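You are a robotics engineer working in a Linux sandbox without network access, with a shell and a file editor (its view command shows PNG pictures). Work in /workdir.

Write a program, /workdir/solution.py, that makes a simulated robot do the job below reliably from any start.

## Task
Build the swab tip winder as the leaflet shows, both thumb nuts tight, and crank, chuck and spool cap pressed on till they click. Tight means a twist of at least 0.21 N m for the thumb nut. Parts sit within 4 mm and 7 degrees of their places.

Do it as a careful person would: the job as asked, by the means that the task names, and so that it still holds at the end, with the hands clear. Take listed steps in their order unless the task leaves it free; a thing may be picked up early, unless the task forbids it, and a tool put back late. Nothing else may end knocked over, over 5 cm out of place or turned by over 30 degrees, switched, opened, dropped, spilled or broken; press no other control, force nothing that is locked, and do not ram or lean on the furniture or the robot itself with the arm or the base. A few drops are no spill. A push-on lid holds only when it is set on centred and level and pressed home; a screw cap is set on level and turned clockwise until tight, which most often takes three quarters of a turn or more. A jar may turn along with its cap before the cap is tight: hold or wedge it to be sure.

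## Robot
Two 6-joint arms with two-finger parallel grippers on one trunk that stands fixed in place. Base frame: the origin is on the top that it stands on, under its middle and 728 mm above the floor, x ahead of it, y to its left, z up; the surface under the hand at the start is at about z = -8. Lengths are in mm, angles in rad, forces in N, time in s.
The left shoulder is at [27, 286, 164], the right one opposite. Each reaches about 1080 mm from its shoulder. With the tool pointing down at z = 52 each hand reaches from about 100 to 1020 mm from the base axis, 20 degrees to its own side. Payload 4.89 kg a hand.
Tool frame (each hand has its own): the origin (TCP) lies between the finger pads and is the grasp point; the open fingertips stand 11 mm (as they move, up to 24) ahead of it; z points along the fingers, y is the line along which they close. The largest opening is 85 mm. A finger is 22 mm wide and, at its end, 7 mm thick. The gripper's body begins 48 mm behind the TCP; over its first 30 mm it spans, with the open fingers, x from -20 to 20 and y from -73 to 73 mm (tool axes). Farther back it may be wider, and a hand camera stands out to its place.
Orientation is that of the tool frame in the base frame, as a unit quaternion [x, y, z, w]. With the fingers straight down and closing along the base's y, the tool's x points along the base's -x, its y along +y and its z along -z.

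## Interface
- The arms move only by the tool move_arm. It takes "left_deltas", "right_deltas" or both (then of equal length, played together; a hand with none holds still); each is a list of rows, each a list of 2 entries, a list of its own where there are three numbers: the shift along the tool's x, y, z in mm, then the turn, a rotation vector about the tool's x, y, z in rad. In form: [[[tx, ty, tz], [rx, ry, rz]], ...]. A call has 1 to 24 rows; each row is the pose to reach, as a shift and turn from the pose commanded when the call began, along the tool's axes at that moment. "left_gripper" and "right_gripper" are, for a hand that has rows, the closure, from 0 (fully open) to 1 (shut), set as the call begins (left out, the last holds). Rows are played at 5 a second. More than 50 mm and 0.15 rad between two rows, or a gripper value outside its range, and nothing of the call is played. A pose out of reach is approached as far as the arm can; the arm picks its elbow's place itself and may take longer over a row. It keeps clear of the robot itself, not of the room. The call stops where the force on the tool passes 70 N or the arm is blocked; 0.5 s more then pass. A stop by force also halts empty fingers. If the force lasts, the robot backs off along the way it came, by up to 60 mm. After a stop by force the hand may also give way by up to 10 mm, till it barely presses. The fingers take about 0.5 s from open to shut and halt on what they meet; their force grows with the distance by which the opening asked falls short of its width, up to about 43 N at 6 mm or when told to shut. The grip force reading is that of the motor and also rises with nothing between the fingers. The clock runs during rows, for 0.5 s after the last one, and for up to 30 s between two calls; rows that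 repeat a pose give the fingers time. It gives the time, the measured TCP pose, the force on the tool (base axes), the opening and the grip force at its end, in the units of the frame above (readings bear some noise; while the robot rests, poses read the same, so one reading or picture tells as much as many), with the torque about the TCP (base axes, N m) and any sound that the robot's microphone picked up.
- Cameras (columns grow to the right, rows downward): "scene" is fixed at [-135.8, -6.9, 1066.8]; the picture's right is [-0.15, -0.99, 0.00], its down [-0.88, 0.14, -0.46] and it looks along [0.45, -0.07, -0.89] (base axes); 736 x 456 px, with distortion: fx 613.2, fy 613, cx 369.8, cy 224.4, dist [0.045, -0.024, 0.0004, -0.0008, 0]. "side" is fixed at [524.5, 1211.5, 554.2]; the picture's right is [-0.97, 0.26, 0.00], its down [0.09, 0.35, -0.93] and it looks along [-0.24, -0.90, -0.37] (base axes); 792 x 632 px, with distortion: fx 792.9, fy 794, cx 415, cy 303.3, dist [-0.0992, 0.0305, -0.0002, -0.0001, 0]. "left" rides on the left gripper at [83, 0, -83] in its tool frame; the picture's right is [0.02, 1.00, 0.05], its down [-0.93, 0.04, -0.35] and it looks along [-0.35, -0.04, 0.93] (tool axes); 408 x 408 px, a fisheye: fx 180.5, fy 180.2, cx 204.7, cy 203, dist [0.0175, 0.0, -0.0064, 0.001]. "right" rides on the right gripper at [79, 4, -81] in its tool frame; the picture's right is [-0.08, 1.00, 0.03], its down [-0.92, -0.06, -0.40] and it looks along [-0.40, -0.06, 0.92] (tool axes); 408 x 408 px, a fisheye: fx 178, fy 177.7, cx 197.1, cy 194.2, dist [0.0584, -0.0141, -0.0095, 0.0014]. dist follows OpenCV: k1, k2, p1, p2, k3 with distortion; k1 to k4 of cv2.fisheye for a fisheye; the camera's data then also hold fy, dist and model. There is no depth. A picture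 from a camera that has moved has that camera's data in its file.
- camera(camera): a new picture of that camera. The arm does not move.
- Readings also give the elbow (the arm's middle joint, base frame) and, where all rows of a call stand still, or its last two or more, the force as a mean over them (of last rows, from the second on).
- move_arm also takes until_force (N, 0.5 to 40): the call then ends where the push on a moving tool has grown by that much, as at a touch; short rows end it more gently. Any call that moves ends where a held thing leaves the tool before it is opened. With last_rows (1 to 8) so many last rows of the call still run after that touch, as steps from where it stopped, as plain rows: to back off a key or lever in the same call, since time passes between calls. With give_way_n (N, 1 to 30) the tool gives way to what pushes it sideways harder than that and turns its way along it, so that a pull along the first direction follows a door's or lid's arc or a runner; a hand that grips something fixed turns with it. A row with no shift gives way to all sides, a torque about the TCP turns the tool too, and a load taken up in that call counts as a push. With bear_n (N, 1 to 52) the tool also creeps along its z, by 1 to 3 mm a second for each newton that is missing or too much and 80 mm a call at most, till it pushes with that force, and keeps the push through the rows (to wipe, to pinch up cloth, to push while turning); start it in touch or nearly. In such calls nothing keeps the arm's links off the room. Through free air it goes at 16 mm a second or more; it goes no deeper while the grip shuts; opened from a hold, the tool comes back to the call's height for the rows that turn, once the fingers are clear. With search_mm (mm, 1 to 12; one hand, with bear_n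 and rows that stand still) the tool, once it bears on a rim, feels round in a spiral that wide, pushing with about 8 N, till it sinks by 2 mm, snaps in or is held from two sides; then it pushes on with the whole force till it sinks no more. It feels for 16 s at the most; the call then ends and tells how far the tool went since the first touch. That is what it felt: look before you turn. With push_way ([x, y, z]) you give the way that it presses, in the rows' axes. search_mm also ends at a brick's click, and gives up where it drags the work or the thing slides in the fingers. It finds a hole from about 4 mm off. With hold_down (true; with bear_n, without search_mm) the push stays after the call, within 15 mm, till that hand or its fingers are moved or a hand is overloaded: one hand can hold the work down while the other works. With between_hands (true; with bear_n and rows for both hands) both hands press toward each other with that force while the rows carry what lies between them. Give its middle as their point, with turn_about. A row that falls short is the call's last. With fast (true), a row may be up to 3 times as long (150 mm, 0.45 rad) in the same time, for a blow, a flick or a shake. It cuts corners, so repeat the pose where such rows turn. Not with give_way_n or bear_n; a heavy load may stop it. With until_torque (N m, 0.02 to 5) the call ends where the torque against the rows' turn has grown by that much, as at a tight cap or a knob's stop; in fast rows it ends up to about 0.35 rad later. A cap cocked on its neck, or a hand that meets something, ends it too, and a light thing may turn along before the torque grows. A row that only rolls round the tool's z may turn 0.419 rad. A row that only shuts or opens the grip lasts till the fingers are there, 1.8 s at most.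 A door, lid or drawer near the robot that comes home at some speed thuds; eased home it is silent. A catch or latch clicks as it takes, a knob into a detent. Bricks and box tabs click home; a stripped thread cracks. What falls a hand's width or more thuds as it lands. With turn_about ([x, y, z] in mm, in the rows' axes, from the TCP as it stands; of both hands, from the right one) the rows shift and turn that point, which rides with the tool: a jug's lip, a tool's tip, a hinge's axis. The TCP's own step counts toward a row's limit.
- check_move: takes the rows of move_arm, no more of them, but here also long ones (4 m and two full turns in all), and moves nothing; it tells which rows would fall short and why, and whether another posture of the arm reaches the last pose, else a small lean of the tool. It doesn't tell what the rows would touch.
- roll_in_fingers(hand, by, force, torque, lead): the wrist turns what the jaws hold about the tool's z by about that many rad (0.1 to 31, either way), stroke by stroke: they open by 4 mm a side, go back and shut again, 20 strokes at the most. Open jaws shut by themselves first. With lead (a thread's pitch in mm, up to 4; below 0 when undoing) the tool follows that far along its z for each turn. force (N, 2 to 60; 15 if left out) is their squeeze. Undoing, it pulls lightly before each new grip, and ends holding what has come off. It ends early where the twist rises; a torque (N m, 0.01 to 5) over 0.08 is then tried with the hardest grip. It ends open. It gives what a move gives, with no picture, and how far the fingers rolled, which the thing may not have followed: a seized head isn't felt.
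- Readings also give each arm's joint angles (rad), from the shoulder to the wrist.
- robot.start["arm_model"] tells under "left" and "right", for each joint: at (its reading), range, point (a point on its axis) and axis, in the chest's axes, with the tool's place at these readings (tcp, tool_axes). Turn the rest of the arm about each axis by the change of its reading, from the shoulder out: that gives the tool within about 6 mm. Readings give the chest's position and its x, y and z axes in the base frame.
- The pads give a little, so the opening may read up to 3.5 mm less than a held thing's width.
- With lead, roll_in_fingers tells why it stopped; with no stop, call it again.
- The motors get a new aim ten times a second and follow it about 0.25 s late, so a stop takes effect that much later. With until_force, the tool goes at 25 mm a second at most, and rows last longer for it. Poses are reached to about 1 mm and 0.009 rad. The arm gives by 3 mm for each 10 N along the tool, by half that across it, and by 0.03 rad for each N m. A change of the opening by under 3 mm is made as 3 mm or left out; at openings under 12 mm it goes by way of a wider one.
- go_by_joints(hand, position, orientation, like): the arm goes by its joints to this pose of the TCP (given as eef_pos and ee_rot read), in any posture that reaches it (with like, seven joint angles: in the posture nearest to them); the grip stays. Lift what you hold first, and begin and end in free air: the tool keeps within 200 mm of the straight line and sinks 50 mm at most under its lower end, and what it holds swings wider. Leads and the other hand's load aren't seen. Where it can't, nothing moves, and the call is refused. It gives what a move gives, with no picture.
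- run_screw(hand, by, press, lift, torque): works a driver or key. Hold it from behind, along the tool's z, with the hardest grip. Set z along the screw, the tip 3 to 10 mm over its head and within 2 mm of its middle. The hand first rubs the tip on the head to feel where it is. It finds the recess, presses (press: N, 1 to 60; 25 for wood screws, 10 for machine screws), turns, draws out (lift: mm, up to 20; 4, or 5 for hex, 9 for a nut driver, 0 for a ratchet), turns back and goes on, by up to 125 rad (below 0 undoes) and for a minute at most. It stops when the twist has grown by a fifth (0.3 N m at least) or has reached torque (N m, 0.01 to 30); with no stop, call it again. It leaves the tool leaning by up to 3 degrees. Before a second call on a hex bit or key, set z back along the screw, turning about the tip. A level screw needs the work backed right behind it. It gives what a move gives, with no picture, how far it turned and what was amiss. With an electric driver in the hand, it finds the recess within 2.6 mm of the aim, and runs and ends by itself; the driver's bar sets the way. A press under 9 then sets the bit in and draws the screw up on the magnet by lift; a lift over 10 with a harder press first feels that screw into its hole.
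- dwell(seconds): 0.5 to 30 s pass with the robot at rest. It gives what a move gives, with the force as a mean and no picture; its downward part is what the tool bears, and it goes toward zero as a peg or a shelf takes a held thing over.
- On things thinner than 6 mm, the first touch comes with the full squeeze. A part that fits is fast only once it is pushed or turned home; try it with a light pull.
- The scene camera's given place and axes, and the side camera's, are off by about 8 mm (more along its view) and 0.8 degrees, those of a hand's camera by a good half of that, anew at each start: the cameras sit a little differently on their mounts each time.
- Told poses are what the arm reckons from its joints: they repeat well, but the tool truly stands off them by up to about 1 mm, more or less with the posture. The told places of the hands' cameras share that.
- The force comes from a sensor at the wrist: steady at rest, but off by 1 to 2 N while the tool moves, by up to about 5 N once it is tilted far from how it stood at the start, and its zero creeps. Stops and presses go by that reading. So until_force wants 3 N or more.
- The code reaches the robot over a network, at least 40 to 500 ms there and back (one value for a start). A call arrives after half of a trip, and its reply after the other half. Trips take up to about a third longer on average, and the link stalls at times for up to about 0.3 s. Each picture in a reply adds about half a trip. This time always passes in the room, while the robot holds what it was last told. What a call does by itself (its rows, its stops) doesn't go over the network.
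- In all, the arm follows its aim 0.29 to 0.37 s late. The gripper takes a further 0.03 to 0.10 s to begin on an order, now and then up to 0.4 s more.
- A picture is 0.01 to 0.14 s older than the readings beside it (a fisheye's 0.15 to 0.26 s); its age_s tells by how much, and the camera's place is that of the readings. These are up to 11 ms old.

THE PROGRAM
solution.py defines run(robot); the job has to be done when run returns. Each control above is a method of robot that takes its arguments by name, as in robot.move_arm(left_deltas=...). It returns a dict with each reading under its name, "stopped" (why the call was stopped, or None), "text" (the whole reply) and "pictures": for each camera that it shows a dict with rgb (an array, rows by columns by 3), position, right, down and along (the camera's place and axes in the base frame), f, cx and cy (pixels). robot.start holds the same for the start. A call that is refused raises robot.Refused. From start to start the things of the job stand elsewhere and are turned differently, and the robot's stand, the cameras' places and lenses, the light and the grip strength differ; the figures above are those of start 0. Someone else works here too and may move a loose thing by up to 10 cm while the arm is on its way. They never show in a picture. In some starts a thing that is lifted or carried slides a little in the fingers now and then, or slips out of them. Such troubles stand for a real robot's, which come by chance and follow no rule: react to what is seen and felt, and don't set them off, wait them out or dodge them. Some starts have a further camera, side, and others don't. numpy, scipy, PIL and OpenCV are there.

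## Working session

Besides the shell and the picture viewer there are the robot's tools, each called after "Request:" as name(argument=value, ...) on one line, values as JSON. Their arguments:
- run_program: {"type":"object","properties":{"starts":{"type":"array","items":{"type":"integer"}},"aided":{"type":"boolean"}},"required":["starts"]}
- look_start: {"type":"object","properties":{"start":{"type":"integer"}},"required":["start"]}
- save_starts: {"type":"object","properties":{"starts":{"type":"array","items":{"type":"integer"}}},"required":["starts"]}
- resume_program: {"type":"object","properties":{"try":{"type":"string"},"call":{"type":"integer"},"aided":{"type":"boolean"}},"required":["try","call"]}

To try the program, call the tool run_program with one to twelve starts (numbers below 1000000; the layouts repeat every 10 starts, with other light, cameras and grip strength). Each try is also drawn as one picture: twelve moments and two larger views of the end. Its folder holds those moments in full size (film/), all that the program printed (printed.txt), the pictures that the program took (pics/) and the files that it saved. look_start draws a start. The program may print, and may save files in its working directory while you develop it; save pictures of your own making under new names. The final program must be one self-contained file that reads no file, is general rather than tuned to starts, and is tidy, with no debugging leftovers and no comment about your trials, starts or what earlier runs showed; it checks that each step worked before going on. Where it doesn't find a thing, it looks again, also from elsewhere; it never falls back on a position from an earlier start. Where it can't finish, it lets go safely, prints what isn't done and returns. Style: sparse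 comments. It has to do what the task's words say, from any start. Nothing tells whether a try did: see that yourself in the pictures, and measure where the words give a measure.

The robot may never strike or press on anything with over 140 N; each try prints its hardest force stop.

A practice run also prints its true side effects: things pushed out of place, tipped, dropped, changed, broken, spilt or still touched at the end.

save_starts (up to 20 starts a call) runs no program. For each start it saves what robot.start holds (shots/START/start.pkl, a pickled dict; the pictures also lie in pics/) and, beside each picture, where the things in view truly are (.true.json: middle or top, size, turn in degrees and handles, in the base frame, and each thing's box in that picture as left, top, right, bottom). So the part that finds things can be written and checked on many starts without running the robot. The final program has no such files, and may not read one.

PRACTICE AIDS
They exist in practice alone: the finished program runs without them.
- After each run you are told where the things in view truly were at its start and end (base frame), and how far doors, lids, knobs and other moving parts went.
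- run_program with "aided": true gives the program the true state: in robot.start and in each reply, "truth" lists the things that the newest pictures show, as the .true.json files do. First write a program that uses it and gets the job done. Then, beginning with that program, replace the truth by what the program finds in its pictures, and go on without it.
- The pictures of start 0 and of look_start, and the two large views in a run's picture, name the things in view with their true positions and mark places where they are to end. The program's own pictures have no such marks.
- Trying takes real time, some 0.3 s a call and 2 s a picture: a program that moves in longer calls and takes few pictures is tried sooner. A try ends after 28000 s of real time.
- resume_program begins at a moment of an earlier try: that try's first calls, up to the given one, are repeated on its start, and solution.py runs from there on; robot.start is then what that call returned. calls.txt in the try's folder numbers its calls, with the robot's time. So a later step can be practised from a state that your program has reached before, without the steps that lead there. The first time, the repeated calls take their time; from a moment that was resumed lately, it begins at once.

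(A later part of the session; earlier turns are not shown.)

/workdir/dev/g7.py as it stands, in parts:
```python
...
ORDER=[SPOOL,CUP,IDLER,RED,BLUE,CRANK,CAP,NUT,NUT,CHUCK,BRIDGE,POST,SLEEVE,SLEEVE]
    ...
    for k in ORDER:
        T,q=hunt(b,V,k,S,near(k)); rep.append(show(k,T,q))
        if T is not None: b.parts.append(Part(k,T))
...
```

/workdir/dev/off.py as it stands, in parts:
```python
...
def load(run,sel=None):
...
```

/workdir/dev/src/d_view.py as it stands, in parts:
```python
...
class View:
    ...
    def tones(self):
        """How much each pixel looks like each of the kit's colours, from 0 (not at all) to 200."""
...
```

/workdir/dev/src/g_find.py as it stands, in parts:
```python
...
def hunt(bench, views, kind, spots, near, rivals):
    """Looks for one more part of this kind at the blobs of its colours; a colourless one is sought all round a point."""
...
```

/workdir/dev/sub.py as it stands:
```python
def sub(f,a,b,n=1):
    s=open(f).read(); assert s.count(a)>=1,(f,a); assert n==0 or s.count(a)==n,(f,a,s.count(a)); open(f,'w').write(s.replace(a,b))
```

```bash
cd /workdir/runs; ls; grep -h -A14 "== thumb nut" 010_start2/printed.txt | cut -c1-330 | head -34; grep -h -A22 "== hand crank" 010_start2/printed.txt | cut -c1-260 | head -40; cat 0*/printed.txt | grep -h "^   #" | sed 's/^[^|]*|//' | sed 's/[-0-9.]\+/N/g' | tr '|' '\n' | sort | uniq -c | sort -rn | cut -c1-260 | head -40
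```

```text
002_start8
003_start2
004_start2
005_start0
006_start8
007_start7
008_start1
008_start7
008_start8
008_start9
009_start2
009_start4
010_start2
010_start4
011_start22
012_start0
012_start10
012_start12
012_start13
012_start15
012_start16
012_start3
012_start4
012_start5
012_start6
== thumb nut # 235 437.8
   #237 t=447.6 move_arm left_gripper=0 | left hand out of reach, approached as far as the arm can: row 19 (row 19: the arm would meet the other arm; short by 7.0 mm and 0.0 rad)
failed the left hand did not get through
{'name': 'thumb nut', 'centre': [313.0, -311.0, 8.0], 'size': [28.0, 27.0, 13.0], 'yaw': 125.0, 'tilt': 0, 'foot_top_z': [2.0, 15.0]}
   #240 t=451.1 move_arm left_gripper=0 | left hand out of reach, approached as far as the arm can: row 2 (row 2: the arm would meet the other arm; short by 4.0 mm and 0.0 rad)
failed the left hand did not get through
   #241 t=452.1 move_arm left_gripper=0 | left hand out of reach, approached as far as the arm can: row 1 (row 1: the arm would meet the other arm; short by 40.0 mm and 0.0 rad)
{'name': 'thumb nut', 'centre': [313.0, -311.0, 8.0], 'size': [28.0, 27.0, 13.0], 'yaw': 125.0, 'tilt': 0, 'foot_top_z': [2.0, 15.0]}
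   #243 t=454.1 move_arm | right hand out of reach, approached as far as the arm can: row 1 (row 1: the arm would meet the other arm; short by 33.0 mm and 0.0 rad)
failed the right hand did not get through
   #244 t=455.1 move_arm left_gripper=0 | left hand out of reach, approached as far as the arm can: row 1 (row 1: the arm would meet the other arm; short by 40.0 mm and 0.0 rad)
{'name': 'thumb nut', 'centre': [313.0, -311.0, 8.0], 'size': [28.0, 27.0, 13.0], 'yaw': 125.0, 'tilt': 0, 'foot_top_z': [2.0, 15.0]}
   #246 t=457.0 move_arm | right hand out of reach, approached as far as the arm can: row 1 (row 1: the arm would meet the other arm; short by 37.0 mm and 0.0 rad)
failed the right hand did not get through
   #247 t=458.0 move_arm left_gripper=0 | left hand out of reach, approached as far as the arm can: row 1 (row 1: the arm would meet the other arm; short by 40.0 mm and 0.0 rad)
--
== thumb nut # 251 460.9
   #252 t=462.8 move_arm | right hand out of reach, approached as far as the arm can: row 1 (row 1: the arm would meet the other arm; short by 38.0 mm and 0.0 rad)
failed the right hand did not get through
   #253 t=463.9 move_arm left_gripper=0 | left hand out of reach, approached as far as the arm can: row 1 (row 1: the arm would meet the other arm; short by 40.0 mm and 0.0 rad)
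{'name': 'thumb nut', 'centre': [313.0, -311.0, 8.0], 'size': [28.0, 27.0, 13.0], 'yaw': 125.0, 'tilt': 0, 'foot_top_z': [2.0, 15.0]}
   #255 t=465.8 move_arm | right hand out of reach, approached as far as the arm can: row 1 (row 1: the arm would meet the other arm; short by 38.0 mm and 0.0 rad)
failed the right hand did not get through
   #256 t=466.8 move_arm left_gripper=0 | left hand out of reach, approached as far as the arm can: row 1 (row 1: the arm would meet the other arm; short by 40.0 mm and 0.0 rad)
{'name': 'thumb nut', 'centre': [313.0, -311.0, 8.0], 'size': [28.0, 27.0, 13.0], 'yaw': 125.0, 'tilt': 0, 'foot_top_z': [2.0, 15.0]}
   #258 t=468.8 move_arm | right hand out of reach, approached as far as the arm can: row 1 (row 1: the arm would meet the other arm; short by 38.0 mm and 0.0 rad)
failed the right hand did not get through
   #259 t=469.8 move_arm left_gripper=0 | left hand out of reach, approached as far as the arm can: row 1 (row 1: the arm would meet the other arm; short by 40.0 mm and 0.0 rad)
{'name': 'thumb nut', 'centre': [313.0, -311.0, 8.0], 'size': [28.0, 27.0, 13.0], 'yaw': 125.0, 'tilt': 0, 'foot_top_z': [2.0, 15.0]}
   #261 t=471.7 move_arm | right hand out of reach, approached as far as the arm can: row 1 (row 1: the arm would meet the other arm; short by 38.0 mm and 0.0 rad)
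failed the right hand did not get through
== hand crank # 430 772.5
right slant 35 fit [ 294.12 -200.27   10.62] 0.63 last [ 0.33 -0.08] true ([293.0, -200.0, 10.0], 91, 25.0, [-5.0, 25.0])
 pick err [ 0.74 -0.22 -0.01] [-0.07  0.01  0.14] [ 0.54  0.19 -1.06] width 11.5 11.6 42.6 [ 0.8  2.7 -1.4]
 held [ 0.44  0.1  -0.  ] [-0.    0.    0.93] 0.77
 held [ 0.6  -0.06  0.  ] [ 0.    0.   -0.23] 0.76
   #463 t=848.5 move_arm until_force=3 | stopped in row 6 (right hand): touch
 staged [ 0.03 -0.09  2.12] [-2.  -1.2  1.7]
 at [350.38  68.67  19.24] ([351.0, 68.0, 20.0], 0, 58.0, [2.0, 38.0])
left slant 0 fit [351.4   68.83  18.84] 0.71 last [-0.1   0.26] true ([351.0, 68.0, 20.0], 0, 58.0, [2.0, 38.0])
 pick err [ 0.2  -0.1   0.51] [-0.2  -0.11  0.12] [0.31 0.07 0.51] width 22.0 22.0 42.9 [-0.2 -0.2 -0.1]
 held [-1.5   0.34 -0.  ] [-0.    0.    0.06] 0.52
 held [-1.03  0.5   0.  ] [ 0.   -0.   -0.65] 0.56
 plate shift [ 0.64 -1.44  0.  ] 0.41
   #499 t=910.0 move_arm until_force=5 | stopped in row 4 (left hand): touch
  down [0.32 0.1  9.29] [0.3 0.2 0.8] [-0.03, -0.01, -0.02]
   #500 t=913.7 move_arm bear_n=10 search_mm=3 | the left tool went since the first touch: [-0.9, 1.0, -7.4] | stopped in row 3 (left hand): it sank and bears again, or is held from two sides
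  search [-0.58  0.4   1.99] [0.3 0.3 1.8] [0.0, -0.02, -0.03]
  press [-0.18  0.1   1.89] [-1.5  2.4 14.7] [0.12, 0.01, -0.03]
   #502 t=918.6 move_arm bear_n=30 | heard: snap
  press [-0.08 -0.2   0.59] [-2.7  4.4 32.2] [0.18, 0.1, -0.03]
  press [  0.42  -1.5  -12.01] [-2.   3.2 30.3] [0.1, -0.01, -0.01]
 seat [223.93  -1.42  75.55] ([224.0, -2.0, 77.0], 0, -75.0, [59.0, 96.0])
== orange spool cap # 506 924.0
     16  stopped in row N (left hand): touch
     16  left hand out of reach, approached as far as the arm can: row N (row N: the arm would meet the other arm; short by N mm and N rad)
     14    #N t=N move_arm {} ['head pan, tilt: [N, N]']
     13  right hand out of reach, approached as far as the arm can: row N (row N: the arm would meet the other arm; short by N mm and N rad)
      9  stopped in row N (right hand): touch
      7  the left tool went since the first touch: [N, N, N] 
      7  stopped in row N (left hand): it sank and bears again, or is held from two sides
      6  fingers rolled: N 
      5  the right tool went since the first touch: [N, N, N] 
      5  stopped in row N (right hand): it sank and bears again, or is held from two sides
      4  strokes: N
      4  heard: snap
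      3  stopped in row N (left hand): the held thing left the tool
      3    #N t=N camera {'camera': 'left'} ['taken']
      2  strokes: N 
      2  stopped: the twist at the wrist rose to the torque asked for
      2  heard: thud
      2    #N t=N camera {'camera': 'right'} ['taken']
      1  stopped in row N (right hand): the held thing left the tool
      1  right hand out of reach, approached as far as the arm can: row N (row N: the arm would meet the robot's body; short by N mm and N rad)
      1  left hand out of reach, approached as far as the arm can: row N (row N: joint N at its end (N is at the shoulder); short by N mm and N rad)
      1    #N t=N move_arm {} ['stopped in row N (right hand): the held thing left the tool; the commanded pose is now the measured one']
      1    #N t=N move_arm {'until_force': N} ["stopped in row N (right hand): the force on the tool changed by as much as was asked; the commanded pose now lies on the row's line, as far along as the tool got"]
      1    #N t=N move_arm {'until_force': N} ["stopped in row N (left hand): the force on the tool changed by as much as was asked; the commanded pose now lies on the row's line, as far along as the tool got"]
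      1    #N t=N move_arm {'bear_n': N, 'search_mm': N, 'push_way': [N, N, N]} ['the right tool went since the first touch: [N, N, N]', 'stopped in row N (right hand): it sank and bears again, or is held from two sides; the commanded pose is now the measured 
      1    #N t=N move_arm {'bear_n': N, 'search_mm': N, 'push_way': [N, N, N]} ['the left tool went since the first touch: [N, N, N]', 'stopped in row N (left hand): it sank and bears again, or is held from two sides; the commanded pose is now the measured on
```

```bash
cd /workdir/dev; export OMP_NUM_THREADS=1 OPENBLAS_NUM_THREADS=1; python - <<'E'
from sub import sub
sub('g7.py',"T,q=hunt(b,V,k,S,near(k));","T,q=hunt(b,V,k,S,near(k),[r for r in set(ORDER[ORDER.index(k):]) if r is not k and r.tones[:1]==k.tones[:1]!=[]]);")
import pickle
S=pickle.load(open('/workdir/runs/010_start2/shots.pkl','rb')); print([t for t in S[-1]['truth'] if t['name'] in ('thumb nut','hand crank')][:2], {t['name'] for t in S[-1]['truth']})
E
(timeout 560 python g7.py 0 > /workdir/tmp/o0.txt 2>&1 & timeout 560 python g7.py 1 > /workdir/tmp/o1.txt 2>&1; wait); cat /workdir/tmp/o0.txt /workdir/tmp/o1.txt
```

```text
[{'name': 'thumb nut', 'centre': [314.0, -311.0, 8.0], 'size': [28.0, 27.0, 13.0], 'yaw': 125.0, 'tilt': 0, 'foot_top_z': [2.0, 15.0]}, {'name': 'thumb nut', 'centre': [456.0, -293.0, 8.0], 'size': [28.0, 27.0, 13.0], 'yaw': 170.0, 'tilt': 0, 'foot_top_z': [2.0, 15.0]}] {'cotton spool', 'guide post', 'orange spool cap', 'hand crank', 'large red wheel', 'thumb nut', 'winder base', 'cream assembly board', 'brass chuck', 'bridge bar', 'small blue wheel', 'wetting cup', 'spacer sleeve', 'yellow idler wheel'}
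(8, 1) 17s spool 77; cup 69; idler 82; red 61; blue 65; crank 66; cap 79; nut 83; nut 78; chuck 70; bar 66; post 55; sleeve 73; sleeve 63
     close: 
(8, 8) 17s spool 75; cup 71; idler 78; red 69; blue 61; crank 70; cap 81; nut 73; nut 73 !1,9; chuck 54; bar 72; post 62; sleeve 65; sleeve 64
     close: 
(12, 0) 12s spool 84; cup 72; idler 85; red 72; blue 63; crank 67; cap 84; nut 83; nut 83; chuck 78; bar 73; post 64; sleeve 79; sleeve 80
     close: 
(12, 4) 13s spool 78; cup 81; idler 83; red 73; blue 61; crank 77; cap 82; nut 71; nut 60; chuck 78; bar 77; post 60; sleeve 78; sleeve 78
     close: 
(12, 6) 19s spool 76; cup 60; idler 79; red 63; blue 54; crank 62; cap 75; nut 78; nut 75; chuck 71; bar 65; post 50; sleeve 68; sleeve 73
     close: 
(12, 12) 14s spool 71; cup 59; idler 80; red 70; blue 61; crank 65; cap 76; nut 75; nut 79; chuck 69; bar 68 !3,0; post 54; sleeve 64; sleeve 57 !3,0
     close: 
(12, 15) 11s spool 83; cup 76; idler 85; red 75; blue 62; crank 72; cap 88; nut 86; nut 81; chuck 76; bar 79; post 59; sleeve 78; sleeve 76
     close: 
(8, 7) 12s spool 82; cup 64; idler 76; red 76; blue 64; crank 76; cap 88; nut 73; nut 72; chuck 62; bar 77; post 65; sleeve 86; sleeve 78
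     close: 
(8, 9) 15s spool 74; cup 67; idler 81; red 71; blue 60; crank 69; cap 71; nut 73; nut 50; chuck 57; bar 62; post 59; sleeve 65; sleeve 55
     close: post 47
(12, 3) 19s spool 83; cup 80; idler 80; red 76; blue 53; crank 80; cap 76; nut 74; nut 53; chuck 72; bar 70; post 62; sleeve 65; sleeve 65
     close: 
(12, 5) 13s spool 78; cup 73; idler 86; red 73; blue 60; crank 65; cap 70; nut 88; nut 79; chuck 84; bar 74; post 50; sleeve 67; sleeve 73
     close: post 54
(12, 10) 16s spool 86; cup 59; idler 86; red 77; blue 61; crank 65; cap 84; nut 78; nut 80; chuck 73; bar 84; post 63; sleeve 84; sleeve 83
     close: 
(12, 13) 18s spool 87; cup 57; idler 90; red 64; blue 60; crank 80; cap 90; nut 81; nut 59; chuck 81; bar 81; post 66; sleeve 70; sleeve 78
     close: cup 54
(12, 16) 13s spool 87; cup 83; idler 83; red 71; blue 58; crank 81; cap 85; nut 82; nut 75; chuck 74; bar 71; post 60; sleeve 76; sleeve 67
     close: 
```

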